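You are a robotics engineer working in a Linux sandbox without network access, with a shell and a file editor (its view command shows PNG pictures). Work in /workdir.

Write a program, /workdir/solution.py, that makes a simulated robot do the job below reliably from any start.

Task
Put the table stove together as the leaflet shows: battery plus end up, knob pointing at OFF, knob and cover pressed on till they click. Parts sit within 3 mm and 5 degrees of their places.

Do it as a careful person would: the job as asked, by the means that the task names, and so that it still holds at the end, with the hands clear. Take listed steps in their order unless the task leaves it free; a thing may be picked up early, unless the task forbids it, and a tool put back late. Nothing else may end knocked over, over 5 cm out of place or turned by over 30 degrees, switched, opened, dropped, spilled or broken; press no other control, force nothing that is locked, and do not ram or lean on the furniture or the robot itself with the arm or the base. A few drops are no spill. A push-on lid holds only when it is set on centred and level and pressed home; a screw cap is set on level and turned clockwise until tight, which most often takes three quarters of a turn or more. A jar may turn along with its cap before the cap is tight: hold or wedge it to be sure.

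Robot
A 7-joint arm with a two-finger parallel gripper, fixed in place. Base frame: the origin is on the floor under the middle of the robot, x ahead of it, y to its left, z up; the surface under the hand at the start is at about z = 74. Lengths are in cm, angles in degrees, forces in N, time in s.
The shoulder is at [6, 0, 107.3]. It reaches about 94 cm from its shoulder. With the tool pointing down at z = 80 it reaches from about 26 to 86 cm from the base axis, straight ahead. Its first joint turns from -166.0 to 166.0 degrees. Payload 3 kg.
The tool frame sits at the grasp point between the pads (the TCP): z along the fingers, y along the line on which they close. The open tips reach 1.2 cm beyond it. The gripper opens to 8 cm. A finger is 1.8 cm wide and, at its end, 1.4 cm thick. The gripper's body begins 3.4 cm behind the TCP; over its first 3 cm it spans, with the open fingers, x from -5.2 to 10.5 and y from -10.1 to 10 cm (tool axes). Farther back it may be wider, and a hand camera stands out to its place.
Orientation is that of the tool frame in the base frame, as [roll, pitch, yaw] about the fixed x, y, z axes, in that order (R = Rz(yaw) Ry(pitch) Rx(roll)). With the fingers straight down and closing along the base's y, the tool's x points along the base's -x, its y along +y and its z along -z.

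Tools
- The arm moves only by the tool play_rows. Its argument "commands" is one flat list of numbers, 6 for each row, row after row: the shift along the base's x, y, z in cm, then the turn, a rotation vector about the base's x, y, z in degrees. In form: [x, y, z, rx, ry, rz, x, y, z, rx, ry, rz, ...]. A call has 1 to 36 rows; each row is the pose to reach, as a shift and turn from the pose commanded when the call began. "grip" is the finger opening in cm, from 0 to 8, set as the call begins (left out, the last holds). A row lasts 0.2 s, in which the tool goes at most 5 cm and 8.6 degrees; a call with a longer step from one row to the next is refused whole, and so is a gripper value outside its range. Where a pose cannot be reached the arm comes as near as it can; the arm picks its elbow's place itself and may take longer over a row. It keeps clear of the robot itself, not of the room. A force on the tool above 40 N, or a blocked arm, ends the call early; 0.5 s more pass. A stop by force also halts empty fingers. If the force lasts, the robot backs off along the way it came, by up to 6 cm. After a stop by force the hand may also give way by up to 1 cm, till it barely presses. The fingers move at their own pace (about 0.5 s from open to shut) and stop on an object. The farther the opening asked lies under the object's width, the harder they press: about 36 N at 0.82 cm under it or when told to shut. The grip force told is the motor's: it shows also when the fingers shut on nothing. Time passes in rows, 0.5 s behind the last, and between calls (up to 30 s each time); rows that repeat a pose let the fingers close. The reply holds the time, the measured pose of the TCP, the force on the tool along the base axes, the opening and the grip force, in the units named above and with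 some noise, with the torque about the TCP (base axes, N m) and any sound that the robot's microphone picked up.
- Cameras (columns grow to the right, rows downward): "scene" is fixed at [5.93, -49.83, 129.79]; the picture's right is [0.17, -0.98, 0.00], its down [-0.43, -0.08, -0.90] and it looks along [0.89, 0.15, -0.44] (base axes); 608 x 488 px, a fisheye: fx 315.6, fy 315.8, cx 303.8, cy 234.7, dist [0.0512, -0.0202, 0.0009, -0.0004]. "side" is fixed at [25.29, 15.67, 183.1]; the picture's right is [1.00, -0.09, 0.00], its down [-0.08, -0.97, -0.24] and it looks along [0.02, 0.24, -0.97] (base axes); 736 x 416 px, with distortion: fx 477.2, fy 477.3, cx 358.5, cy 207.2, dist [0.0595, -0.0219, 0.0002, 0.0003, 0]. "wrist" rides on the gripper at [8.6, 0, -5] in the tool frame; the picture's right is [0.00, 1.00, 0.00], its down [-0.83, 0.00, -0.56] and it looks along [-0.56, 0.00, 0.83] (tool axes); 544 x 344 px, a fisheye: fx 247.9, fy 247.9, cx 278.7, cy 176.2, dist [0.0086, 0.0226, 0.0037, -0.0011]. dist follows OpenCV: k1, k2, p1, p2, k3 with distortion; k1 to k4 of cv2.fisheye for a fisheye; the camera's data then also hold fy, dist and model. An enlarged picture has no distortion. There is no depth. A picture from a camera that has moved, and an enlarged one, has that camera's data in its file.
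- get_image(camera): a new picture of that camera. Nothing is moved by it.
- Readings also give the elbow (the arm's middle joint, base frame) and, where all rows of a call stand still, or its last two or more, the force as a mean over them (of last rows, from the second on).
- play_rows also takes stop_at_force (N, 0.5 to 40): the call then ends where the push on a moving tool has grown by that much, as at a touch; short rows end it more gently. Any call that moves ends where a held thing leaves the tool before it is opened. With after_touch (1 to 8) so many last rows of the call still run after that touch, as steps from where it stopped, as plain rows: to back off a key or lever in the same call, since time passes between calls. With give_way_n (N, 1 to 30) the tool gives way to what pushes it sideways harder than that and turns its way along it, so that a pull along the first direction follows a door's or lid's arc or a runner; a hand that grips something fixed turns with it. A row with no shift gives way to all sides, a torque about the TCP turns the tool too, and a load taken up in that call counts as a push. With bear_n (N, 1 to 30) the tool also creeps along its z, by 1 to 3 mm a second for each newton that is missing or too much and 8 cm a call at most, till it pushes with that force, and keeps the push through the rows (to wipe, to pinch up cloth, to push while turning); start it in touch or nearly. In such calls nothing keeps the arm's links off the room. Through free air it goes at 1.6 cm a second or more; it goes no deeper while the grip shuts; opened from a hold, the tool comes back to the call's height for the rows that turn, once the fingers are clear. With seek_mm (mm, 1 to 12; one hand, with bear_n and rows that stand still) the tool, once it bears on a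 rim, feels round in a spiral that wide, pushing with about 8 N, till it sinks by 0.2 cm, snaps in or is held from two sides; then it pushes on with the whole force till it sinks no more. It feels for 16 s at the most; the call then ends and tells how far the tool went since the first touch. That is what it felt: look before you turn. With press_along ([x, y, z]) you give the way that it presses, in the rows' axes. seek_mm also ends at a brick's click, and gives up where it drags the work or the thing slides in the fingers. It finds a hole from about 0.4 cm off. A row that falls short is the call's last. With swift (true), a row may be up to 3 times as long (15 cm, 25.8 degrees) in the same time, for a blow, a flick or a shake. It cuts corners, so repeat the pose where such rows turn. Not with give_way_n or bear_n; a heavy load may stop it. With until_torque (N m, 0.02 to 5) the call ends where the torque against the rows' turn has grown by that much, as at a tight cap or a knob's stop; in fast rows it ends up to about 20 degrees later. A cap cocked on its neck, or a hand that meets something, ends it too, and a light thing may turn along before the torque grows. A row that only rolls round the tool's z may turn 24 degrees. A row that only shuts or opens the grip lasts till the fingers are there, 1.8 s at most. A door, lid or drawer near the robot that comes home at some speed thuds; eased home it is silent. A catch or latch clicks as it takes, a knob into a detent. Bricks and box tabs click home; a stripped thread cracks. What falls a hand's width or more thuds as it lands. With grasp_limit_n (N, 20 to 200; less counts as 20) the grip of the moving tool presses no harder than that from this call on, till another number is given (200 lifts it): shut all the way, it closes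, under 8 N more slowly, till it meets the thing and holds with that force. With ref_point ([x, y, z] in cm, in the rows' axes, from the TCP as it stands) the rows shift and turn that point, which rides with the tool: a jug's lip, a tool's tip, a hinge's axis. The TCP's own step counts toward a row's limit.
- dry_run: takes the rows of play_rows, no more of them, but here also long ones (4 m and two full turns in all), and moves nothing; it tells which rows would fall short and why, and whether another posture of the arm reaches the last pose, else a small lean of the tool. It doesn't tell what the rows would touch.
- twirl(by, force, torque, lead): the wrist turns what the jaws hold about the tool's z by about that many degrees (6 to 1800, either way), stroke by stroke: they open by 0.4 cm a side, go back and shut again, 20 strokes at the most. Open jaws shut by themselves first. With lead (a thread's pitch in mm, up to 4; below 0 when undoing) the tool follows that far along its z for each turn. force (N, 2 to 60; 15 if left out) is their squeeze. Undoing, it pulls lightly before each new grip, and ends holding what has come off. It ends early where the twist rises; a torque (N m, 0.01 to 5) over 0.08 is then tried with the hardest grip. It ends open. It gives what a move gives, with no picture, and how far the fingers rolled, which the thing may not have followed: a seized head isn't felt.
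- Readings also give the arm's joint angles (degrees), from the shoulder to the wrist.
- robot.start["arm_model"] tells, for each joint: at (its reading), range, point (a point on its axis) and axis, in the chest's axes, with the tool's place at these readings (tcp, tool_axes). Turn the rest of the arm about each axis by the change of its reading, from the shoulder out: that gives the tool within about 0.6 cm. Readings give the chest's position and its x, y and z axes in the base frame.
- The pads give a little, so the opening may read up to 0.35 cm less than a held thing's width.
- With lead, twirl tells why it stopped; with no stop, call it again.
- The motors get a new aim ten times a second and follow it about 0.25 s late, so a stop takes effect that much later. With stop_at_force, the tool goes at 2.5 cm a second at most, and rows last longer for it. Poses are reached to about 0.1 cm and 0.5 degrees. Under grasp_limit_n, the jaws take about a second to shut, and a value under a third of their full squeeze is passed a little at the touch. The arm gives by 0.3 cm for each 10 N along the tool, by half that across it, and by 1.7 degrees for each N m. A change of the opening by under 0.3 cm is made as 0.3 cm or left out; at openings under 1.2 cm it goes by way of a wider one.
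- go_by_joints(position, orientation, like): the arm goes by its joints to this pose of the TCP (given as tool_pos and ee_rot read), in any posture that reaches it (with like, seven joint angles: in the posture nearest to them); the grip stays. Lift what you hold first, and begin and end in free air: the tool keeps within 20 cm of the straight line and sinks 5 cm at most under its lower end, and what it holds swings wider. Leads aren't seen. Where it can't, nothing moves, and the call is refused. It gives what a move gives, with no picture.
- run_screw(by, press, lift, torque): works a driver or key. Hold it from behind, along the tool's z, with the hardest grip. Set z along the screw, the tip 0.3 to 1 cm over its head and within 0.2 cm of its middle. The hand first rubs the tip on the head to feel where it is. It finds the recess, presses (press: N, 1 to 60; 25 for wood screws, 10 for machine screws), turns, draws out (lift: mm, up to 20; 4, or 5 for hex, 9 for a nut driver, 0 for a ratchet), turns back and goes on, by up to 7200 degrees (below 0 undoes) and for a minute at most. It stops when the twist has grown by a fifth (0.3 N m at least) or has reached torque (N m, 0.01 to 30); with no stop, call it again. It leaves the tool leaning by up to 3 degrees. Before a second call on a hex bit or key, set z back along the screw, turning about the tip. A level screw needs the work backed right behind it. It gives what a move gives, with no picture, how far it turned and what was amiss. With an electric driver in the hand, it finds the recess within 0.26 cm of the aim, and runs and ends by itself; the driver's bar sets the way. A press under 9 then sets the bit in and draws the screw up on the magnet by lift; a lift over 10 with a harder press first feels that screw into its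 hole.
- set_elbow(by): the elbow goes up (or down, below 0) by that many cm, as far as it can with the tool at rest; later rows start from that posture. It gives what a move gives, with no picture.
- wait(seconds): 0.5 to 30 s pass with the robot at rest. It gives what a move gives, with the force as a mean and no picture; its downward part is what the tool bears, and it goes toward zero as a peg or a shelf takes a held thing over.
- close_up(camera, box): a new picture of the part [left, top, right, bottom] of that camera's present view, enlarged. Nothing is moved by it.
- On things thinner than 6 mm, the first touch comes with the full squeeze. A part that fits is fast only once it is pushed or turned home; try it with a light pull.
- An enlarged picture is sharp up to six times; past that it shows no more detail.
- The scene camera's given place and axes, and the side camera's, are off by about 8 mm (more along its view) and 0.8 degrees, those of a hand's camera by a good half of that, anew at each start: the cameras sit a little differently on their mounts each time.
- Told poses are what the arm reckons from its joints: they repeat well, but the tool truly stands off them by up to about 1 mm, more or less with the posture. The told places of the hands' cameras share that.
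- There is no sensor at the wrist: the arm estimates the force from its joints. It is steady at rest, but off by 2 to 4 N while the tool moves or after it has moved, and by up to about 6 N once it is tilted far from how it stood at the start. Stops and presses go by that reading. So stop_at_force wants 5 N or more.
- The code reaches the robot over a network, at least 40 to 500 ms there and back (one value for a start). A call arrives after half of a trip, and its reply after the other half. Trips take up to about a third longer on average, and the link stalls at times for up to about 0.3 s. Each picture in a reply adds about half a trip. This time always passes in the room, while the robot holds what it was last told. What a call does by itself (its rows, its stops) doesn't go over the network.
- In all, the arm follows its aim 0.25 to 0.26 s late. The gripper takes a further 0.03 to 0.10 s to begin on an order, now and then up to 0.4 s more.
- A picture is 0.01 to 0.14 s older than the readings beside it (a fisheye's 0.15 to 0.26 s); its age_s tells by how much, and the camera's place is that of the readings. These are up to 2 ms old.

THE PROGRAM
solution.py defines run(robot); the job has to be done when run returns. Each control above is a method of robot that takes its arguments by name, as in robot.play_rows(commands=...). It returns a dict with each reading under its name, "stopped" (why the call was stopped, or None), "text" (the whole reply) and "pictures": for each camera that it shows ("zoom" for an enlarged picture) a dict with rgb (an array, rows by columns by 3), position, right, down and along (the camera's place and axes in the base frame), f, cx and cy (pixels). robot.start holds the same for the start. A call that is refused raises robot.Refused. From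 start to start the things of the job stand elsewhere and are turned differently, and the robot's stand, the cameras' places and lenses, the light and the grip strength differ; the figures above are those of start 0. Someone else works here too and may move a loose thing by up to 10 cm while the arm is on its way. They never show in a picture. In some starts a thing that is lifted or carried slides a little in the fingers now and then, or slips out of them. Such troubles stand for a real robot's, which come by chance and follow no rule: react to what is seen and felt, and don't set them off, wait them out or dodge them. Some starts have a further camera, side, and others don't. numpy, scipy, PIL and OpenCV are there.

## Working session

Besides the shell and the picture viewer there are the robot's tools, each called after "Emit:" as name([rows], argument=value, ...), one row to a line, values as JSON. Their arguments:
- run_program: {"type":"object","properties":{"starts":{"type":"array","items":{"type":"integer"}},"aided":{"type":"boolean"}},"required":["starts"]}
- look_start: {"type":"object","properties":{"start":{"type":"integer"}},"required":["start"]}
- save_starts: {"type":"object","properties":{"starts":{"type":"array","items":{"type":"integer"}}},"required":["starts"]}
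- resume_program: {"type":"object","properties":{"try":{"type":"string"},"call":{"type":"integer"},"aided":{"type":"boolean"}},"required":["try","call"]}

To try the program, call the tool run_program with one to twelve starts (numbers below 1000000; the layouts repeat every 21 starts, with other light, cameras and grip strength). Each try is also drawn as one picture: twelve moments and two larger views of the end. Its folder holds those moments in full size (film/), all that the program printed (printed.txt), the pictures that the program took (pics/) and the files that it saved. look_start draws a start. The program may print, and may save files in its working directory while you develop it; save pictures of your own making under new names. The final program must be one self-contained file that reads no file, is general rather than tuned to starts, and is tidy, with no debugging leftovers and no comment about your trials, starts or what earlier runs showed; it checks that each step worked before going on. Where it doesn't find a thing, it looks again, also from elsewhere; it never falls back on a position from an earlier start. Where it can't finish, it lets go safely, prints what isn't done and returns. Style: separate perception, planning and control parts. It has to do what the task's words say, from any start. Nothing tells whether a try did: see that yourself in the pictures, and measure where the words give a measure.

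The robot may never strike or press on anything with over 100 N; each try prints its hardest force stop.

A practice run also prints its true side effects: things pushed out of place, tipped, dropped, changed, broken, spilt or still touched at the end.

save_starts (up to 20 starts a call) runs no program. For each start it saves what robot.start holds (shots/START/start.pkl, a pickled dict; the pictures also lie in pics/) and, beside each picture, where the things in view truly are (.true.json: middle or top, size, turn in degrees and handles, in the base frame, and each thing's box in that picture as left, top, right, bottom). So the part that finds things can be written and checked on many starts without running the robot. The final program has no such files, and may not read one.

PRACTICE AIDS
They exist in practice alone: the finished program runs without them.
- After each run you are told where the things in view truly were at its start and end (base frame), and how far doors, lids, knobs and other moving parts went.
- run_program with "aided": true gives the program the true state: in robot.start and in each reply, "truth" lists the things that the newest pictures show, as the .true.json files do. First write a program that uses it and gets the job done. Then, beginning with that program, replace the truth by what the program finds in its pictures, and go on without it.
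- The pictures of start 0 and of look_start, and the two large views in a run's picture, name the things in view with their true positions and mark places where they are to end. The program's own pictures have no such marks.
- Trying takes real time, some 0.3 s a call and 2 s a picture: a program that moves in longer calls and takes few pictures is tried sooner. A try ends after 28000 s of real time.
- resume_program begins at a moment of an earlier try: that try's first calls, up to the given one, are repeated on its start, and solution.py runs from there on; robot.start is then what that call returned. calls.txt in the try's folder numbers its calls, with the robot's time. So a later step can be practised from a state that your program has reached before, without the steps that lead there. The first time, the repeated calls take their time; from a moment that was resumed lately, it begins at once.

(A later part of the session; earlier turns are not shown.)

```bash
cd /workdir/dev && cat src/40*.py; cat x_debug.py; cat data.py sm.sh tr.sh all.sh ed.py
```

```text
# ======================================================================================
# Perception, part 2: finding the table and the things on it
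# ======================================================================================

# Ranges of hue, saturation and value, with the table top taken as white, and how much of a
# thing of that colour is sure to show it.
COLOURS = {
    "blue": ((200, 245), (0.3, 1), (0, 9), 0.5),
    "brass": ((37, 55), (0.45, 1), (0, 9), 0.5),
    "wood": ((27, 40), (0.33, 0.7), (0, 9), 0.6),
    "copper": ((12, 28), (0.25, 1), (0, 9), 0.25),
    "red": ((0, 15), (0.2, 1), (0, 9), 0.2),
    "black": ((0, 360), (0, 0.25), (0, 0.52), 0.6),
    "grey": ((0, 360), (0, 0.15), (0.2, 0.9), 0.6),
    "white": ((0, 360), (0, 0.25), (0.5, 9), 0.6),
}
ON_A_SURFACE = (0.5, 0.5, 0.02, 0.05, 0.05, 4)


class Table:
    """The table top; x of its frame leads from the robot to the wall behind it."""

    def __init__(self, pose, half):
        self.pose, self.half = pose, np.array(half)
        self.rim = Thing(Shape("table", "white", [block(*np.outer(half, (-1, 1)), (-3, 0))]), pose)

    def inset(self, points):
        """How far points lie inside the edges, seen from above."""
        return (self.half - abs(apply(inverse(self.pose), points)[..., :2])).min(-1)

    def places(self, step, margin=0.0):
        return apply(self.pose, lattice(*(span(half - margin, step) for half in self.half), [0]))


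def find_table(views, centre):
    """Finds the four straight edges at which the light top ends, in the plane of the top."""
    step, steps = 0.5, span(125, 0.5)
    ground = lattice(steps, steps, [0])
    rise, count = np.zeros((len(ground), 2)), np.full(len(ground), 0.5)
    for view in views:
        pixels = view.pixels(ground + (*centre[:2], TABLE))
        light = np.log(sample(view.rgb, pixels).mean(1) + 5).reshape(len(steps), -1)
        slope, seen = np.stack(np.gradient(light), -1).reshape(-1, 2), view.within(pixels, 8)
        rise[seen] += (slope / (norm(slope, axis=1, keepdims=True) + 0.03))[seen]
        count += seen
    ground, rise, offsets = ground[count > 1, :2], (rise / count[:, None])[count > 1], span(180, step)

    def sides(angle, least, most):
        way, width = heading_vector(angle)[:2], offsets - offsets[:, None]
        profile = np.bincount(np.rint((ground @ way - offsets[0]) / step).astype(int), rise @ way, len(offsets))
        profile = np.convolve(profile, (1, 2, 1), "same")
        gain = (profile[:, None] - profile) * (width > least) * (width < most)
        return gain.max(), offsets[list(np.unravel_index(gain.argmax(), gain.shape))]

    ahead = bearing(sum(view.pose[:3, 2] for view in views))
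    angle = max(ahead + span(50, 0.5), key=lambda trial: sides(trial, 50, 90)[0])
    ends = np.array([sides(angle, 50, 90)[1], sides(angle + 90, 100, 180)[1]])
    pose = frame((*centre[:2], TABLE), Z * angle) @ frame((*ends.mean(1), 0))
    return Table(pose, np.ptp(ends, axis=1) / 2)


def lies_over(base, points):
    corners, inner = base.shape.solids[0].corners, apply(inverse(base.pose), points)
    return ((inner > corners.min(0)) & (inner < corners.max(0)))[..., :2].all(-1)


class Relief:
    """The height of the tallest of some things within a margin of each place."""

    def __init__(self, things, margin):
        heights = np.full((400, 400), TABLE, np.float32)
        for thing in things:
            skin = thing.skin(0.6)
            np.maximum.at(heights, self.cells(skin), skin[:, 2])
        self.heights = cv2.dilate(heights, cv2.getStructuringElement(cv2.MORPH_ELLIPSE, (2 * margin + 1,) * 2))

    @staticmethod
    def cells(points):
        return tuple(np.clip(np.rint(points[:, :2]).astype(int) + 200, 0, 399).T)

    def at(self, points):
        return self.heights[self.cells(points)]


@dataclass
class World:
    """What is known of the room: the things, which of them have to be found anew, and which is held."""

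    table: Table = None
    things: list = field(default_factory=list)
    doubtful: list = field(default_factory=list)
    held: Thing = None

    def get(self, shape):
        return next((thing for thing in self.things if thing.shape is shape), None)

    def without(self, *things):
        return [thing for thing in self.things if thing not in things]

    def riders(self, base):
        """The parts that stand on or in the stove or the stand."""
        parts = [thing for thing in self.things if thing.shape in LEANS and thing is not self.held]
        return [part for part in parts if base.shape in (STAND, STOVE) and lies_over(base, part.pose[:3, 3])]

    def move(self, thing, pose):
        """Notes a new pose for a thing, and for the parts that ride on it."""
        change = pose @ inverse(thing.pose)
        for other in [*self.riders(thing), thing]:
            other.pose = change @ other.pose

    def doubt(self, thing):
        if thing not in self.doubtful:
            self.doubtful.append(thing)

    def lose(self):
        """Notes that the held part has fallen to somewhere below, and returns it."""
        part, self.held = self.held, None
        part.pose = raised(part.pose, self.supported([part.middle])[0, 2] - part.skin(1.0)[:, 2].min())
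        self.doubt(part)
        return part

    def certain(self, *others):
        """A copy without the doubtful things, the others, and whatever rides on these."""
        gone = [*self.doubtful, *others]
        return World(self.table, self.without(*gone, *(part for base in gone for part in self.riders(base))))

    def supported(self, places):
        """The places, lifted onto the stand's board or the stove's plate where these lie."""
        places = np.array(places, float)
        places[:, 2] = TABLE
        for thing in self.things:
            if thing.shape in (STAND, STOVE):
                places[lies_over(thing, places), 2] = TABLE + (BOARD if thing.shape is STAND else PLATE)
        return places

    def vacant(self, places):
        """Those of the places, on what lies there, where no known thing stands."""
        places = self.supported(places)
        for thing in self.things:
            if thing.shape is not FIN:
                places = places[~thing.hides(places + Z * 0.7, thing.middle + (0.1, 0.1, 500))]
        taken = KDTree(np.vstack([thing.skin(0.6) for thing in self.things]))
        return places[taken.query(places + Z, distance_upper_bound=1.0)[0] > 0.6]


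def tinted(view, colour, world):
    """A mask of the pixels that have one of the COLOURS."""
    if view.tints is None:
        ground = view.on_level(lattice(*(np.linspace(0, size, 24) for size in view.size)), TABLE)
        ground = ground[world.table.inset(ground) > 0] if world.table else ground[:0]
        bare = ground[view.sees(ground, [view.hand, *world.things])]
        if len(bare) > 10:
            white = np.percentile(sample(view.rgb, view.pixels(bare)), 60, axis=0)
        else:
            white = np.percentile(view.rgb[::8, ::8], 85, axis=(0, 1))
        view.tints = cv2.cvtColor(view.rgb / np.float32(white + 1), cv2.COLOR_RGB2HSV)
    low, high = np.array(COLOURS[colour][:3], float).T
    return cv2.inRange(view.tints, low, high).astype(np.float32) / 255


def sightings_of(views, thing, screens):
    near = [view for view in views
            if view.within(view.pixels(thing.middle), -thing.shape.reach * view.scale(thing.middle))]
    sightings = [Sighting(view, thing, [view.hand, *screens]) for view in near]
    return [sighting for sighting in sightings if len(sighting.points) > 12]


def likeness_of(sightings, pose, directions):
    """How well an outline follows the pictures' edge directions, from about 0 (not at all) to 1."""
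    outlines = [sighting.outline(pose) for sighting in sightings]
    agreement = [sample(image, pixels) * doubled(normals) for image, (pixels, normals) in zip(directions, outlines)]
    return np.vstack(agreement).sum(1).mean()


def fit(views, thing, screens, spread=ON_A_SURFACE, reaches=(8, 3, 2), axes=None):
    """Moves the thing onto its edges in the views; spread says how free it is along and about axes.

    Returns its likeness.
    """
    axes = frame(thing.pose[:3, 3]) if axes is None else axes
    rest = inverse(axes) @ thing.pose
    sightings = sightings_of(views, thing, screens)
    if not sightings:
        return 0.0

    def poses_of(numbers):
        return [axes @ frame(numbers[:3], numbers[3:]) @ rest] * len(sightings)

    thing.pose = poses_of(adjust(sightings, poses_of, spread, reaches))[0]
    return likeness_of(sightings, thing.pose, [sighting.view.directions for sighting in sightings])


def best_pose(sightings, poses, step):
    """Of many poses, about step apart, the one at which the edges are most like the pictures'."""
    unlikeness = np.zeros(len(poses))
    for sighting in sightings:
        view, points, tangents = sighting.view, thinned(sighting.points, 150), thinned(sighting.tangents, 150)
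        directions = cv2.GaussianBlur(view.directions, (0, 0), 0.4 * step * view.scale(poses[0, :3, 3]))
        in_camera = np.float32(view.from_base @ poses).transpose(0, 2, 1)
        here, there = (view.flatten(np.float32(ends) @ in_camera[:, :3, :3] + in_camera[:, 3:, :3])
                       for ends in (points, points + 0.05 * tangents))
        unlikeness += (sample(directions, here) * doubled(unit(there - here))).sum((1, 2))
    return poses[unlikeness.argmin()]


def track(views, thing, screens, reach, axes=None):
    """Like fit, for a thing that may be off by as much as reach along and about the axes."""
    axes = frame(thing.pose[:3, 3]) if axes is None else axes
    sightings = sightings_of(views, thing, screens)
    if not sightings:
        return 0.0
    per_cm = np.repeat([1, np.degrees(1 / thing.shape.reach)], 3)
    step = next(step for step in np.geomspace(0.06, 3, 60) if np.prod(2 * (reach // (per_cm * step)) + 1) < 8000)
    moves = lattice(*(np.arange(-count, count + 1) for count in reach // (per_cm * step))) * per_cm * step
    poses = axes @ np.array([frame(move[:3], move[3:]) for move in moves]) @ inverse(axes) @ thing.pose
    scale, expected = sightings[0].view.scale(thing.middle), thing.pose
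    results = []
    for start, first_reach in ((expected, 0.1), (best_pose(sightings, poses, step), step)):
        thing.pose = start
        reaches = (int(first_reach * scale) + 3, 4, 2)
        results.append((fit(views, thing, screens, np.multiply(reach, 0.3), reaches, axes), thing.pose))
    likeness, thing.pose = results[int(results[1][0] > results[0][0] + 0.02)]
    if is_round(thing.shape):
        thing.pose = thing.pose @ frame(turn=-Z * turn_between(np.eye(4), inverse(expected) @ thing.pose))
    return likeness


def colour_share(views, thing, world):
    """The largest share of the thing's surface that one of the views shows in its colour."""
    skin, shares = thing.skin(round(thing.shape.reach / 8, 2)), [0.0]
    for view in views:
        seen = skin[view.sees(skin, [thing, view.hand, *world.without(thing)])]
        if len(seen) > 0.1 * len(skin):
            shares.append(sample(tinted(view, thing.shape.colour, world), view.pixels(seen)).mean())
    return max(shares)


def sweep(view, shape, rests, places, step, directions, mask):
    """Slides the shape's outline over the places; yields the best (likeness, pose) of each patch."""
    blur = 0.45 * step * view.scale(places.mean(0))
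    directions = cv2.GaussianBlur(directions, (0, 0), blur) * np.float32(np.hypot(1, blur / 1.8))
    patches = np.floor(places[:, :2] / (24 * step)) @ (1, 1000)
    for patch in np.unique(patches):
        some, best = places[patches == patch], (0.0, None)
        centre, in_camera = some.mean(0), apply(view.from_base, some).astype(np.float32)[:, None]

        def look_up(image, points, which=slice(None)):
            return sample(image, view.flatten(in_camera[which] + np.float32(points @ view.pose[:3, :3])))

        for rest in rests:
            eye = apply(inverse(rest), view.eye - centre)
            grain = 2.0 ** np.round(np.log2(norm(eye) / 8))
            points, tangents, face = shape.sketch(tuple(np.round(eye / grain) * grain + 0.01))
            tint = np.minimum(look_up(mask, apply(rest, face)).mean(1) / COLOURS[shape.colour][3], 1)
            likely = tint > 0.4
            if likely.any():
                points = apply(rest, points)
                wanted = doubled(view.normals(centre + points, tangents @ rest[:3, :3].T)).ravel() / len(points)
                likeness = look_up(directions, points, likely).reshape(likely.sum(), -1) @ wanted * tint[likely]
                if likeness.max() > best[0]:
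                    best = likeness.max(), shifted(rest, some[likely][likeness.argmax()])
        if best[0] > 0.1:
            yield best


def spun(shape, rest, step, middle=0.0, reach=180.0):
    """The resting pose turned about the vertical in steps that move its outline by about step."""
    return [frame(turn=Z * (middle + turn)) @ rest for turn in span(reach, np.degrees(step / shape.reach))]


def fresh_directions(view, world):
    """The view's edge directions, faded where the known things or the table's rim account for them."""
    known = tuple(world.things)
    if view.fresh[0] != known:
        expected = np.zeros_like(view.directions)
        for thing in [*known, *([world.table.rim] if world.table else [])]:
            if thing not in view.outlines:
                sightings = sightings_of([view], thing, world.without(thing))
                view.outlines[thing] = [sighting.outline(thing.pose) for sighting in sightings]
            radius = int(3.5 + 0.08 * min(view.scale(thing.middle), 60))
            for pixels, normals in view.outlines[thing]:
                for pixel, direction in zip(np.rint(pixels).astype(int).tolist(), doubled(normals).tolist()):
                    cv2.circle(expected, pixel, radius, direction, -1)
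        agreement = (expected * unit(view.directions)).sum(2, keepdims=True).clip(0, 1)
        view.fresh = known, view.directions * np.float32(1 - 0.8 * agreement)
    return view.fresh[1]


def propose(view, shape, rests, places, step, world):
    """Yields (likeness, pose) for the most promising of the resting poses at the places."""
    middles = places + Z * apply(rests[0], shape.middle)[2]
    pixels, mask = view.pixels(middles), tinted(view, shape.colour, world)
    likely = view.within(pixels)
    if likely.any():
        size = (int(2 * shape.reach * view.scale(middles[likely].mean(0))) + 1,) * 2
        directions = fresh_directions(view, world)
        signs = cv2.blur(np.dstack([mask, norm(directions, axis=2) > 0.4]), size)
        likely[likely] = sample(signs, pixels[likely]).min(1) > 0.015
        likely[likely] = view.sees(middles[likely], [t for t in world.things if t.shape in (LEAFLET, STOVE)])
    if likely.any():
        yield from sweep(view, shape, rests, places[likely], step, directions, mask)


def credit(views, thing, world):
    """A thing's likeness to the edges that nothing known accounts for.
< truncated lines 306-392 >
...that may have fallen, near the guessed poses or at one of the places."""
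    step, flat = 0.25, []
    for lean in LEANS[shape]:
        rest = resting(shape, lean)
        rests = [rest] if is_round(shape) and lean % 180 == 0 else spun(shape, rest, 1.5 * step)
        flat += hunt(views, shape, rests, world.supported(places), step, world, 5)
    flat = best_first(flat)
    free = [settle(views, shape, pose, world) for pose in [*guesses, *(thing.pose for _, thing in flat[:3])]]
    if max([entry[0] for entry in flat + free], default=0) < 0.58:
        free += hunt_leaning(views, shape, places, world)
    found = best_first(flat + free)
    for _, thing in found[:3] if shape is BATTERY else ():
        thing.pose = plus_end_checked(views, thing, world)
    return found




# ---- development only ----
import sys as _sys, time as _time, os as _os, pickle as _pickle
np.set_printoptions(precision=2, suppress=True, linewidth=200)
_log = open('trace.txt', 'w', buffering=1); _N = [0, 0]; _print = print
def print(*a): _print(*a, file=_log); (str(a[0]).startswith((' ', 'Trying')) or _print(*a))
class _Rob:
    def __init__(s, r): s.r = r; s.start = dict(r.start, pictures=r.get_image(camera='wrist')['pictures']) if _RESUME else r.start; s.Refused = r.Refused; s.truth = []
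    def __getattr__(s, n):
        def f(**k):
            _save()
            r = getattr(s.r, n)(**k); _N[0] += 1
            if r.get('truth'): s.truth = r['truth']
            if n in ('play_rows', 'set_elbow', 'go_by_joints') or (n == 'wait' and any('sound' in x or 'heard' in x for x in r)):
                o = {a: b for a, b in k.items() if a != 'commands'}
                ex = {a: b for a, b in r.items() if a not in ('t', 'tool_pos', 'ee_rot', 'force', 'wrist_torque', 'gripper_width', 'grip_force', 'joint angles', 'elbow', 'chest position', 'chest axes', 'text', 'pictures', 'truth') and b and 'mean' not in a and 'joints allow' not in a and 'stopped in' not in a}
                if 'stopped' in ex: ex['stopped'] = ex['stopped'].replace('the force on the tool changed by as much as was asked', 'FORCE').replace("the commanded pose now lies on the row's line, as far along as the tool got", 'LINE').replace('stopped in ', '')
                print(f" > {_N[0]} t={r['t']:.0f} n={len(k.get('commands', [])) // 6}", o or '', np.array(r['tool_pos']), 'F', np.round(r['force'], 1), 'w', r['gripper_width'], r['grip_force'], ex or '', *(('J', np.round(r['joint angles']).astype(int)) if abs(r['joint angles'][2]) > 25 else ()))
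            return r
        return f
def _overlay(views, thing, screens):
    _os.makedirs('ov', exist_ok=True)
    for k, s in enumerate(sightings_of(views, thing, screens)):
        im = (255 * (s.view.bytes[..., ::-1] / 255) ** .7).astype(np.uint8).copy(); s.match(thing.pose, 3)
        for u, o in zip(s.outline(thing.pose)[0], s.agrees(thing.pose)): cv2.circle(im, tuple(np.round(u * 8).astype(int).tolist()), 8, (0, 255, 0) if o else (0, 0, 255), -1, cv2.LINE_AA, 3)
        cv2.imwrite(f'ov/{_N[0]:03d}_{k}.jpg', im)
def _truth(thing):
    tr = [t for t in _R[0].truth if t['name'].endswith(thing.shape.name)]
    mid = apply(thing.pose, (3.5, 1.3, -1.5)) if thing.shape is STOVE else thing.middle
    return mid, (min(tr, key=lambda t: norm(mid - t['centre'])) if tr else None)
def _pack(views): return [dict(png=cv2.imencode('.png', v.bytes)[1], f=v.focal, cx=v.centre[0] + .5, cy=v.centre[1] + .5, tool=v.tool, opening=v.opening, mount=inverse(v.tool) @ v.pose) for v in views[:4]]
_find_part = find_part
def find_part(views, shape, places, guesses, world):
    t = _time.process_time(); F = _find_part(views, shape, places, guesses, world)
    print(f'  F {_N[0]} {shape.name} {_time.process_time() - t:.0f}s', *[f'{w:.2f} {t.middle.round(1)} {lean_of(t.pose):.0f};' for w, t in F[:4]], F and _truth(F[0][1])[1])
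    if F: _overlay(views, F[0][1], world.things)
    with open('looks.pkl', 'ab') as f: _pickle.dump(dict(n=_N[0], fn='find_part', name=shape.name, places=places, guesses=guesses, truth=_R[0].truth, table=(world.table.pose, world.table.half), found=[(w, t.pose) for w, t in F], screens=[(s.shape.name, s.pose) for s in world.things], views=_pack(views)), f)
    return F
def _spy(fn, only=None):
    def g(views, thing, screens, *a, **k):
        if _N[1] or _sys._getframe(1).f_code.co_name in ('hunt', 'settle'): return fn(views, thing, screens, *a, **k)
        _N[1] = 1; p = thing.pose; r = fn(views, thing, screens, *a, **k); _N[1] = 0; T = views[0].tool; who = _sys._getframe(1).f_code.co_name
        if who == 'check_surroundings' and r > .3 or who == 'on_seats' and fn.__name__ == 'track': return r
        mid, tr = _truth(thing)
        print(f"  L {_N[0]} {who} {thing.shape.name} {r:.2f}", (thing.pose - p)[:3, 3] @ T[:3, :3], (turn_between(p, thing.pose) @ T[:3, :3]).round(1), *(('err', mid - tr['centre'], 'yaw', tr['yaw'], 'tilt', tr['tilt'], round(lean_of(thing.pose), 1)) if tr else ()))
        _overlay(views[:2], thing, screens)
        with open('looks.pkl', 'ab') as f: _pickle.dump(dict(n=_N[0], fn=fn.__name__, name=thing.shape.name, before=p, after=thing.pose, args=a, r=r, truth=tr, screens=[(s.shape.name, s.pose) for s in screens],
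            who=who, views=_pack(views)), f)
        return r
    return g
track = _spy(track); fit = _spy(fit); _R = []; _run = run
def _timed(cls, name):
    fn = getattr(cls, name)
    def g(*a, **k):
        t = _time.process_time(); r = fn(*a, **k); t = _time.process_time() - t
        if name == 'grasp':
            T = r[1] @ r[0].tool; print(f"  G {a[1].shape.name} cost {r[0].cost:.1f} w {r[0].width} open {r[2]:.1f} roll {a[0].kinematics.roll(T):.0f} pitch {np.degrees(np.arcsin(-T[2,0])):.0f} ({t:.1f}s)")
        elif t > 3: print(f'  T {name} {t:.1f}s')
        return r
    setattr(cls, name, g)
_timed(Planner, 'grasp'); _timed(Planner, 'way'); _timed(Scout, 'survey')
_J = []; _RESUME = None; _DROPS = {}
def _save():
    if not _J or not _J[0].world.table or len(_J[0].world.things) < 16: return
    j = _J[0]; w = j.world; ix = w.things.index
    with open('states.pkl', 'ab') as f: _pickle.dump(dict(n=_N[0], mount=j.scout.camera.mount, cam=(j.scout.camera.focal, j.scout.camera.centre, j.scout.camera.size), table=(w.table.pose, w.table.half), things=[(t.shape.name, t.pose) for t in w.things], doubtful=[ix(t) for t in w.doubtful], held=w.held and ix(w.held),
        fitted={STEPS.index(s): ix(p) for s, p in j.fitted.items()}, pressed=[ix(p) for p in j.pressed], measured=[ix(p) for p in j.scout.measured], aim=j.arm.aim, opening=j.arm.opening), f)
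_travel = Scout.travel; _dropped = set(); _rng = []
def travel(s, goal):
    part, arm = s.world.held, s.arm
    if part and part.shape in _DROPS and part not in _dropped:
        _dropped.add(part); _rng or _rng.append(np.random.default_rng(int(abs(s.camera.mount[0, 3]) * 1e6))); rng = _rng[0]
        if rng.random() < _DROPS[part.shape]:
            way = s.planner.route(arm.aim, goal, arm.opening); at = way[rng.integers(len(way))]
            at = raised(at @ frame(turn=(rng.uniform(-15, 15), rng.uniform(-25, 45), 0)), rng.uniform(0, 3)); s.planner.wary = False
            with suppress(Setback): _travel(s, at)
            print('  DROP', part.shape.name); s.world.held = None; arm.set_fingers(8); s.world.held = part; arm.set_fingers(0)
    _travel(s, goal)
Scout.travel = travel
_assemble = Job.assemble
def assemble(j):
    _J.append(j)
    if _RESUME:
        with open(f'/workdir/runs/{_RESUME[0]}/states.pkl', 'rb') as f:
            while (s := _pickle.load(f))['n'] != _RESUME[1]: pass
        names = {x.name: x for x in [STOVE, STAND, LEAFLET, *LEANS]}; w = j.world; _N[0] = s['n']
        w.table = Table(*s['table']); T = w.things = [Thing(names[n], p) for n, p in s['things']]; w.doubtful = [T[i] for i in s['doubtful']]; w.held = s['held'] and T[s['held']]
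        j.fitted = {STEPS[a]: T[b] for a, b in s['fitted'].items()}; j.pressed = {T[i] for i in s['pressed']}; j.scout.measured = {T[i] for i in s['measured']}; j.arm.aim = s['aim']; j.scout.camera.mount = s['mount']
        j.scout.survey = lambda: None; c = j.complete; j.complete = lambda step, part: step in j.fitted or c(step, part)
        for step in STEPS:
            if step not in j.fitted and (not c(step, next(t for t in w.without(*j.fitted.values()) if t.shape is step.shape)) or step is STEPS[-1]): j.review()
            if len(j.fitted) >= len(s['fitted']) + _RESUME[2]: break
    else: _assemble(j)
Job.assemble = assemble
def _verdict():
    j = _J[0]; r = _R[0]
    if not r.truth: return
    st = j.world.get(STOVE); j.scout.mind_posture(); j.scout.stand_at(j.planner.kinematics.azimuth(st.middle), 40); j.scout.camera.take(j.scout.camera.whole)
    t = next(t for t in r.truth if t['name'] == 'table stove'); bad = []; worst = 0
    P = shifted(st.pose, (t['centre'] - apply(st.pose, (3.5, 1.3, -1.5))))
    for step in STEPS:
        mid, tr = _truth(Thing(step.shape, P @ step.seat))
        if not tr: bad.append(step.shape.name + '?'); continue
        d = norm(mid - tr['centre']); a = max(tr['tilt'], 0 if is_round(step.shape) else abs((bearing((P @ step.seat)[:3, 0]) - tr['yaw'] + 45) % 90 - 45))
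        if d > .24 or a > 2.5: bad.append(f'{step.shape.name} {d:.2f} {a:.0f}')
    print('VERDICT', bad or 'ok')
def run(robot):
    _R.append(_Rob(robot))
    if _RESUME: _R[0].start = {**_pickle.load(open('/workdir/runs/010_start0/start.pkl', 'rb')), **_R[0].start}
    t = _time.time(); _run(_R[0]); _verdict(); print(f'real {_time.time() - t:.0f}s cpu {_time.process_time():.0f}s')
from util import *
import os,time
for f in sorted(glob.glob('/workdir/dev/src/*.py')): exec(compile(open(f).read(),f,'exec'))
M0=frame((8.6,0,-5)); M0[:3,:3]=Rotation.from_matrix([[0,-.8268,-.5625],[1,0,0],[0,-.5625,.8268]]).as_matrix()
RUNS=['010_start0']+[f'011_start{s}' for s in range(22,32)]+[f'012_start{s}' for s in range(32,42)]
def toolof(e):
    T=np.eye(4); T[:3,:3]=Rotation.from_euler('xyz',e['ee_rot'],degrees=True).as_matrix(); T[:3,3]=e['tool_pos']; return T
def viewof(e,M=M0): return View(pic(e),toolof(e),e['gripper_width'],M)
class Data:
    def __init__(s,i):
        s.run=RUNS[i]; s.L=[e for e in load(s.run) if 'pic' in e]; s.T=pickle.load(open(f'/workdir/runs/{s.run}/truth.pkl','rb')); s.t={t['name']:t for t in s.T}
        s.start=pickle.load(open(f'/workdir/runs/{s.run}/start.pkl','rb'))
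        f=f'/workdir/tmp/mount{i}.npy'; s.M=np.load(f) if os.path.exists(f) else M0
    def views(s,*tags,M=None): return [viewof(e,s.M if M is None else M) for e in s.L if e['tag'] in tags]
    def pose(s,name):
        t=s.t[name]; p=frame((*t['centre'][:2],t['foot_top_z'][0]),Z*t['yaw'])
        if name=='table stove': p=p@frame((-3.5,-1.3,5))
        if name=='parts stand': p=p@frame(turn=-90*Z)
        if name=='stove knob': p=p@frame(turn=90*Z)
        return p
def overlay(s,pose,scale=1,gamma=.65,im=None):
    if im is None:
        im=(255*(s.view.bytes[...,::-1]/255)**gamma).astype(np.uint8); im=cv2.resize(im,None,fx=scale,fy=scale,interpolation=cv2.INTER_CUBIC)
    if not len(s.points): return im
    s.match(pose,3); ok=s.agrees(pose)
    for u,o in zip(s.outline(pose)[0],ok): cv2.circle(im,tuple(np.round(((u+.5)*scale-.5)*8).astype(int).tolist()),6,(0,255,0) if o else (0,0,255),-1,cv2.LINE_AA,3)
    return im
KINDS={'igniter':IGNITER,'flame probe':PROBE,'burner head':HEAD,'drip pan':PAN,'flame ring':RING,'centre cap':CAP,'battery':BATTERY,'battery cover':COVER,'stove knob':KNOB,'parts stand':STAND,'table stove':STOVE,'leaflet':LEAFLET}
SHAPES={s.name:s for s in list(KINDS.values())+[FIN]}
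def looks(run):
    L=[]
    with open(glob.glob(f'/workdir/runs/{run}*/looks.pkl')[0],'rb') as f:
        while True:
            try: L.append(pickle.load(f))
            except EOFError: break
    return L
def lviews(l,M=None): return [View(dict(rgb=cv2.imdecode(v['png'],1),f=v['f'],cx=v['cx'],cy=v['cy']),v['tool'],v['opening'],v['mount'] if M is None else M) for v in l['views']]
def lscreens(l): return [Thing(SHAPES[n],p) for n,p in l['screens']]
def state(run,n):
    with open(glob.glob(f'/workdir/runs/{run}*/states.pkl')[0],'rb') as f:
        while (s:=pickle.load(f))['n']<n: pass
    W=World(Table(*s['table']),[Thing(SHAPES[a],p) for a,p in s['things']]); W.doubtful=[W.things[i] for i in s['doubtful']]; W.held=s['held'] and W.things[s['held']]
    return W,Planner(Kinematics(pickle.load(open('/workdir/runs/010_start0/start.pkl','rb'))),W),s
#!/usr/bin/env python
import sys,glob,re,ast
for d in sorted(glob.glob(f'/workdir/runs/{sys.argv[1]}*/trace.txt')):
    o='== '+d.split('/')[-2]+':'; n=0; last=None; hot=False
    for l in open(d):
        s=None
        if l.startswith(' >'): n=l.split()[1]; s=f'{n} JOINTS' if "'like'" in l else None
        elif l.startswith('  DROP'): s='\n DROP'; hot=True
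        elif l.startswith('Trying'):
            t=l[14:76].strip('.\n'); hot=True
            for a,b in (('the |support |centre |burner |flame ',''),('did not get through','stuck'),('is not where it was','gone'),('slipped out of fingers','SLIP'),('did not find its seat','no seat'),('there is ',''),('has shifted in fingers','shifted'),(r'stopped in row \d+: ','')): t=re.sub(a,b,t)
            s='*' if t==last else f'{n} {t}'; last=t
        elif l.startswith('  F'):
            m=re.search(r'F (\d+) .*?\d+s ([-\d.]+) \[([^\]]*)\] (\d+);',l); last=None
            if m:
                s=f'F{m[1]} {m[2]} {m[4]}°'
                if '{' in l:
                    t=ast.literal_eval(l[l.index('{'):]); e=sum((a-float(b))**2 for a,b in zip(t['centre'],m[3].split()))**.5
                    if e>.4 or abs(t['tilt']-int(m[4]))>7: s+=f' !({e:.1f},{t["tilt"]}°)'
            else: s='F-'
        elif l.startswith('  G'):
            m=re.search(r'(\w+) cost ([\d.]+) w ([\d.]+).*pitch (-?\d+)',l)
            if hot: s=f'G{n} {m[1]} w{m[3]} p{m[4]}'
        elif 'look_on_seat' in l: hot=False
        elif l.startswith(('VERD','Not fin')): s='\n '+l.strip()[:150]
        if s: o+=' '+s+';'
    print(o)
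#!/bin/bash
# tr.sh run from to
awk -v a=$2 -v b=$3 '{if($1==">"||$1=="L"||$1=="F")n=$2} n>=a&&n<=b' /workdir/runs/$1/trace.txt | sed "s/'stop_at_force'/sf/; s/'stopped': //; s/support //; s/  */ /g; s/\[ /[/g; s/ \]/]/g" | cut -c1-${4:-170}
#!/bin/bash
cd /workdir/dev; export OMP_NUM_THREADS=1 OPENBLAS_NUM_THREADS=1; rm -f /workdir/tmp/fp/*
python $1 $(seq 0 2 20) > /tmp/o1 2>&1 & python $1 $(seq 1 2 20) > /tmp/o2 2>&1; wait; sort -n /tmp/o1 /tmp/o2
def sub(f,a,b):
    f='/workdir/dev/'+(f if '.' in f else __import__('glob').glob(f'src/{f}*',root_dir='/workdir/dev')[0]); s=open(f).read(); assert a in s,(f,a); open(f,'w').write(s.replace(a,b,1))
def between(f,a,b,new):
    f='/workdir/dev/'+(f if '.' in f else __import__('glob').glob(f'src/{f}*',root_dir='/workdir/dev')[0]); s=open(f).read(); i=s.index(a); j=s.index(b,i+1) if b else len(s); open(f,'w').write(s[:i]+new+s[j:])
```

```bash
cd /workdir/dev && sed -n 303,395p src/40*.py; ./sm.sh 031
```

```text
def credit(views, thing, world):
    """A thing's likeness to the edges that nothing known accounts for.

    It is less if one view speaks against the thing, if it is hidden, or if it lacks its colour.
    """
    sightings = sightings_of(views, thing, world.things)
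    if not sightings:
        return 0.0
    likenesses = np.array([likeness_of([s], thing.pose, [fresh_directions(s.view, world)]) for s in sightings])
    shares, tint = np.array([sighting.share for sighting in sightings]), colour_share(views, thing, world)
    likeness = 0.6 * np.average(likenesses, weights=shares) + 0.4 * likenesses[shares > 0.45 * shares.max()].min()
    return likeness * min(1.0, 1.8 * shares.max()) * min(1.0, tint / COLOURS[thing.shape.colour][3])


def is_borne(part, world):
    """Whether a part's weight acts between the points at which it touches other things."""
    skin = part.skin(0.3)
    gaps = KDTree(np.vstack([thing.skin(0.6) for thing in world.things])).query(skin, distance_upper_bound=1)[0]
    touches = skin[(gaps < 0.55) | (skin[:, 2] < TABLE + 0.35)] - apply(part.pose, WEIGHTS[part.shape])
    return len(touches) > 0 and (touches @ circle(1, 0, 0.4)[1].T).max(0).min() > -0.4


def best_first(entries):
    return sorted(entries, key=lambda entry: -entry[0])


def hunt(views, shape, rests, places, step, world, tries=12):
    """Looks for a shape that rests at one of the places. Returns (credit, thing), best first."""
    tried, found = [], []
    for _, pose in best_first(entry for view in views for entry in propose(view, shape, rests, places, step, world)):
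        if len(tried) < tries and not any(abs(pose - other).max() < 1.5 * step for other in tried):
            tried.append(pose)
            thing, first = Thing(shape, pose), int(step * max(12, min(v.scale(pose[:3, 3]) for v in views))) + 2
            fit(views, thing, world.things, (step, step) + ON_A_SURFACE[2:], (first, 3, 2))
            found.append((credit(views, thing, world), thing))
    return best_first(found)


def settle(views, shape, pose, world):
    """Fits a part freely to views from several sides. Returns (credit, thing)."""
    thing = Thing(shape, pose)
    for reach in (0.5, 0.2):
        first = int(reach * min(view.scale(thing.middle) for view in views)) + 2
        fit(views, thing, world.things, [reach] * 3 + [20 * reach] * 3, (first, first // 2 + 1, 2), frame(thing.middle))
    sunk = TABLE - thing.skin(0.45)[:, 2].min()
    thing.pose = raised(thing.pose, max(sunk, 0))
    return credit(views, thing, world) * (sunk < 0.4) * (0.93 if is_borne(thing, world) else 0.75), thing


def attitudes(shape, count=120):
    """Groups of poses, centred on the origin, that together point a shape in every direction."""
    leans = np.degrees(np.arccos(np.linspace(1, -1, count)))
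    tips = [frame(turn=heading_vector(137.5 * i) * lean) @ frame(-shape.middle) for i, lean in enumerate(leans)]
    spins = [0] if is_round(shape) else range(0, 360, 12)
    return [[frame(turn=Z * spin) @ tip for tip in tips[first:first + 12] for spin in spins]
            for first in range(0, count, 12)]


def hunt_leaning(views, shape, places, world):
    """Like hunt, for a part that may lie at any angle and on other things."""
    step, found = shape.reach / 11, []
    places = places[np.unique(np.floor(places[:, :2] / step), axis=0, return_index=True)[1]]
    places = world.supported(places) + Z * (1 + shape.reach / 4)
    proposals = [(*entry, view) for view in views for rests in attitudes(shape)
                 for entry in propose(view, shape, rests, places, step, world)]
    for _, pose, view in best_first(proposals)[:20]:
        thing = Thing(shape, pose)
        ray = unit(thing.middle - view.eye)
        other = min(views, key=lambda other: unit(thing.middle - other.eye) @ ray)
        sighting = Sighting(other, thing, [])
        if len(sighting.points):
            pose = best_pose([sighting], np.array([shifted(pose, ray * way) for way in span(6, step / 2)]), step)
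        found.append(settle(views, shape, pose, world))
    return found


def plus_end_checked(views, battery, world):
    """The battery's pose, reversed if the red of its jacket reaches the end taken for plus."""
    def redness(height):
        points = apply(battery.pose, circle(1.66, height, 0.2)[0])
        return np.concatenate([[0.0]] + [
            sample(tinted(view, "red", world), view.pixels(points[view.sees(points, [battery, *world.things])]))
            for view in views]).mean()

    return battery.pose @ frame(Z * 6.0, X * 180) if redness(5.2) > redness(0.8) + 0.1 else battery.pose


def find_part(views, shape, places, guesses, world):
    """Looks for a part that may have fallen, near the guessed poses or at one of the places."""
    step, flat = 0.25, []
    for lean in LEANS[shape]:
        rest = resting(shape, lean)
== 031_start12: 
 DROP; 136 head SLIP; F147 0.71 50°; F153 0.86 50°; G151 head w5.4 p-11; 155 battery gone; F168 0.76 0°; F174 0.75 0°; G172 head w5.4 p14; 
 DROP; 226 drip pan SLIP; F235 0.78 24°; F241 0.76 24°; G239 pan w0.3 p-14; 
 DROP; 325 cap SLIP; F334 0.81 59°; F342 0.75 59°; G340 cap w2.4 p19; 369 cap shifted; 395 cap no seat; *; *; 
 DROP; 516 fin SLIP; F525 0.96 90°; F531 0.81 90°; G529 fin w2.4 p-25; F565 0.97 90°; F572 0.90 90°; 570 no room to take fin; F581 0.97 90°; F588 0.93 90°; G586 fin w6.6 p-40; 595 arm stuck (arm was bl; F603 0.97 90°; F609 0.95 90°; G607 fin w6.6 p-40; 618 arm stuck (arm was bl; F626 0.97 90°; F633 0.91 90°; 631 no room to take fin; F642 0.97 90°; F649 0.93 90°; G647 fin w6.6 p-40; 658 arm stuck (arm was bl; F672 0.97 90°; F678 0.95 90°; G676 fin w6.6 p-40; 685 arm stuck (arm was bl; F693 0.97 90°; F699 0.95 90°; G697 fin w6.6 p-40; 706 arm stuck (arm was bl; F716 0.96 90°; F725 0.94 90°; G721 fin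 w6.6 p-40; 733 arm stuck (arm was bl; F742 0.97 90°; F749 0.86 90°; G747 fin w6.6 p-40; 756 arm stuck (arm was bl; F765 0.96 90°; F772 0.95 90°; G770 fin w6.6 p-40; G827 fin w6.6 p-0; G868 fin w6.6 p0; G906 battery w3.3 p0; 
 DROP; 997 knob SLIP; F1018 0.78 0°; F1028 0.84 0°; G1024 knob w4.0 p-10; 
 VERDICT ['centre cap 0.64 19'];
== 031_start13: F45 0.39 0°; F51 0.62 0°; F59 0.37 1° !(13.8,0°); F66 0.16 27° !(13.5,0°); F72 0.65 0°; 
 DROP; 89 igniter SLIP; F98 0.43 90°; F105 0.53 90°; F113 0.53 90°; G111 igniter w1.2 p25; 
 DROP; 265 ring SLIP; F274 0.83 0°; F282 0.77 0°; G280 ring w5.8 p0; 
 DROP; 339 cap SLIP; F350 0.74 180°; F356 0.61 180°; G354 cap w2.4 p30; F387 0.81 59°; F393 0.63 59°; G391 cap w2.4 p-49; 427 cap no seat; 
 DROP; 501 fin SLIP; F516 0.89 90°; F522 0.82 90°; 520 no room to take fin; F530 0.90 90°; F541 0.81 90°; 537 no room to take fin; F550 0.83 90°; F557 0.87 90°; 555 no room to take fin; F564 0.80 90°; F577 0.85 90°; G569 fin w1.4 p20; F610 0.95 90°; F616 0.93 90°; 614 no room to take fin; F624 0.95 90°; F631 0.94 90°; 629 no room to take fin; F639 0.95 90°; F647 0.94 90°; G645 fin w2.4 p-40; 679 fin no seat; 684 arm stuck (it fell short); G712 fin w6.6 p5; G757 fin w6.6 p-0; 
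 DROP; 776 fin SLIP; F792 0.55 70° !(18.7,93°); F798 0.43 118° !(18.2,93°); F805 0.20 119° !(18.3,93°); F811 0.46 93°; F822 0.44 98°; F828 0.23 84° !(16.9,93°); F836 0.13 90° !(17.2,93°); G834 fin w2.4 p-20; F867 0.96 90°; F873 0.91 90°; G871 fin w2.4 p25; 903 fin no seat; F942 0.62 91°; F951 0.66 91°; G949 fin w7.4 p-10; F980 0.95 90°; F986 0.93 90°; G984 fin w6.6 p15; G1034 fin w6.6 p0; G1080 fin w6.6 p-0; G1118 battery w3.3 p0; 
 DROP; 1136 battery SLIP; F1145 0.75 0°; F1151 0.74 0°; G1149 battery w3.3 p0; 
 DROP; 1215 battery cover SLIP; F1224 0.70 17°; F1230 0.62 20°; G1228 cover w5.0 p20; 
 DROP; 1290 knob SLIP; F1299 0.76 131°; F1308 0.75 131°; G1306 knob w4.0 p30; F1341 0.81 0°; F1348 0.83 0°; G1346 knob w4.0 p0; 
 VERDICT ok;
== 031_start2: F45 0.33 2°; F51 0.56 0°; 
 DROP; 67 igniter SLIP; F78 0.40 90°; F91 0.64 90°; G89 igniter w4.5 p-0; F121 0.58 90°; F127 0.47 90°; F136 0.52 90°; G134 igniter w1.2 p-40; 
 DROP; 193 probe SLIP; F208 0.34 90° !(0.4,90°); F215 0.59 90°; G213 probe w4.8 p5; F247 0.58 90°; F253 0.52 90°; F261 0.34 90°; F269 0.51 90°; F277 0.59 90°; G275 probe w1.2 p-40; 
 DROP; 404 ring SLIP; F413 0.82 0°; F421 0.77 0°; G417 ring w5.8 p-0; 
 DROP; 473 cap SLIP; F484 0.75 0°; F491 0.73 0°; G489 cap w2.4 p-0; 534 cap no seat; 
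 DROP; 595 fin SLIP; F606 0.65 90°; F614 0.60 90°; G610 fin w7.4 p-25; F642 0.94 90°; F650 0.93 90°; 646 no room to take fin; F658 0.95 90°; F664 0.92 90°; 662 no room to take fin; F673 0.94 90°; F679 0.92 90°; 677 no room to take fin; F686 0.95 90°; F692 0.93 90°; 690 no room to take fin; F699 0.95 90°; F705 0.92 90°; 703 no room to take fin; F712 0.94 90°; F718 0.92 90°; 716 no room to take fin; F725 0.96 90°; F732 0.93 90°; 730 no room to take fin; F739 0.94 90°; F745 0.92 90°; G743 fin w2.4 p5; F776 0.94 90°; F786 0.92 90°; G780 fin w2.4 p25; G843 fin w6.6 p4; 857 fingers missed fin; G864 fin w6.6 p-20; G907 fin w6.6 p1; G945 fin w6.6 p-0; G995 fin w6.6 p-10; F1043 0.72 90° !(0.9,106°); F1050 0.63 90° !(0.9,106°); G1048 fin w7.4 p-5; 1063 fingers missed fin; F1070 0.59 86° !(1.3,108°); F1078 0.59 88° !(1.1,108°); 1074 no room to take fin; F1093 0.58 90° !(1.2,108°); F1102 0.58 104°; 1098 no room to take fin; F1119 0.72 90° !(1.2,108°); F1125 0.64 84° !(1.4,108°); 1123 no room to take fin; F1138 0.61 90° !(1.1,108°); F1145 0.61 89° !(1.1,108°); 1143 no room to take fin; F1158 0.57 109°; F1165 0.67 109°; G1163 fin w2.4 p-10; F1199 0.94 90°; F1206 0.92 90°; 1204 no room to take fin; F1215 0.95 90°; F1221 0.92 90°; 1219 no room to take fin; F1230 0.96 90°; F1236 0.92 90°; 1234 no room to take fin; F1243 0.95 90°; F1249 0.92 90°; 1247 no room to take fin; F1258 0.94 90°; F1264 0.93 90°; 1262 no room to take fin; F1271 0.95 90°; F1277 0.92 90°; 1275 no room to take fin; F1284 0.95 90°; F1290 0.92 90°; 1288 no room to take fin; 
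 Not finished: the support fin could not be fitted. Not fitted: support fin, battery, battery cover, knob.; 
 VERDICT ['support fin 0.35 6', 'support fin 10.54 0', 'battery 49.19 0', 'battery cover 25.48 0', 'knob 10.35 42'];
== 031_start20: 143 drip pan gone; F154 0.83 0°; F160 0.81 0°; G158 pan w0.3 p-10; 
 DROP; 247 cap SLIP; F257 0.64 57°; F264 0.56 59°; G262 cap w2.4 p-15; 
 DROP; 356 fin SLIP; F367 0.46 90° !(3.6,90°); F373 0.67 90°; G371 fin w1.05 p-10; F414 0.32 83° !(0.6,90°); F420 0.82 90°; G418 fin w0.5 p-55; 434 fin SLIP; F444 0.93 90°; F451 0.91 90°; G449 fin w2.4 p-30; 466 fingers missed fin; F475 0.91 90°; F490 0.82 90°; 484 no room to take fin; F497 0.91 90°; F503 0.86 90°; 501 no room to take fin; F510 0.92 90°; F517 0.75 91°; 515 no room to take fin; F524 0.91 90°; F532 0.81 90°; 530 no room to take fin; F540 0.91 90°; F546 0.85 90°; 544 no room to take fin; F553 0.93 90°; F560 0.88 90°; 558 no room to take fin; F567 0.91 90°; F573 0.86 90°; 571 no room to take fin; F580 0.91 90°; F586 0.87 90°; 584 no room to take fin; F593 0.92 90°; F599 0.86 90°; 597 no room to take fin; F606 0.92 90°; F612 0.79 90°; 610 no room to take fin; 
 Not finished: the support fin could not be fitted. Not fitted: support fin, support fin, support fin, support fin, battery, battery cover, knob.; 
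 VERDICT ['support fin 19.77 42', 'support fin 20.56 42', 'support fin 16.03 90', 'support fin 12.51 90', 'battery 24.43 0', 'battery cover 36.44 0', ';
```

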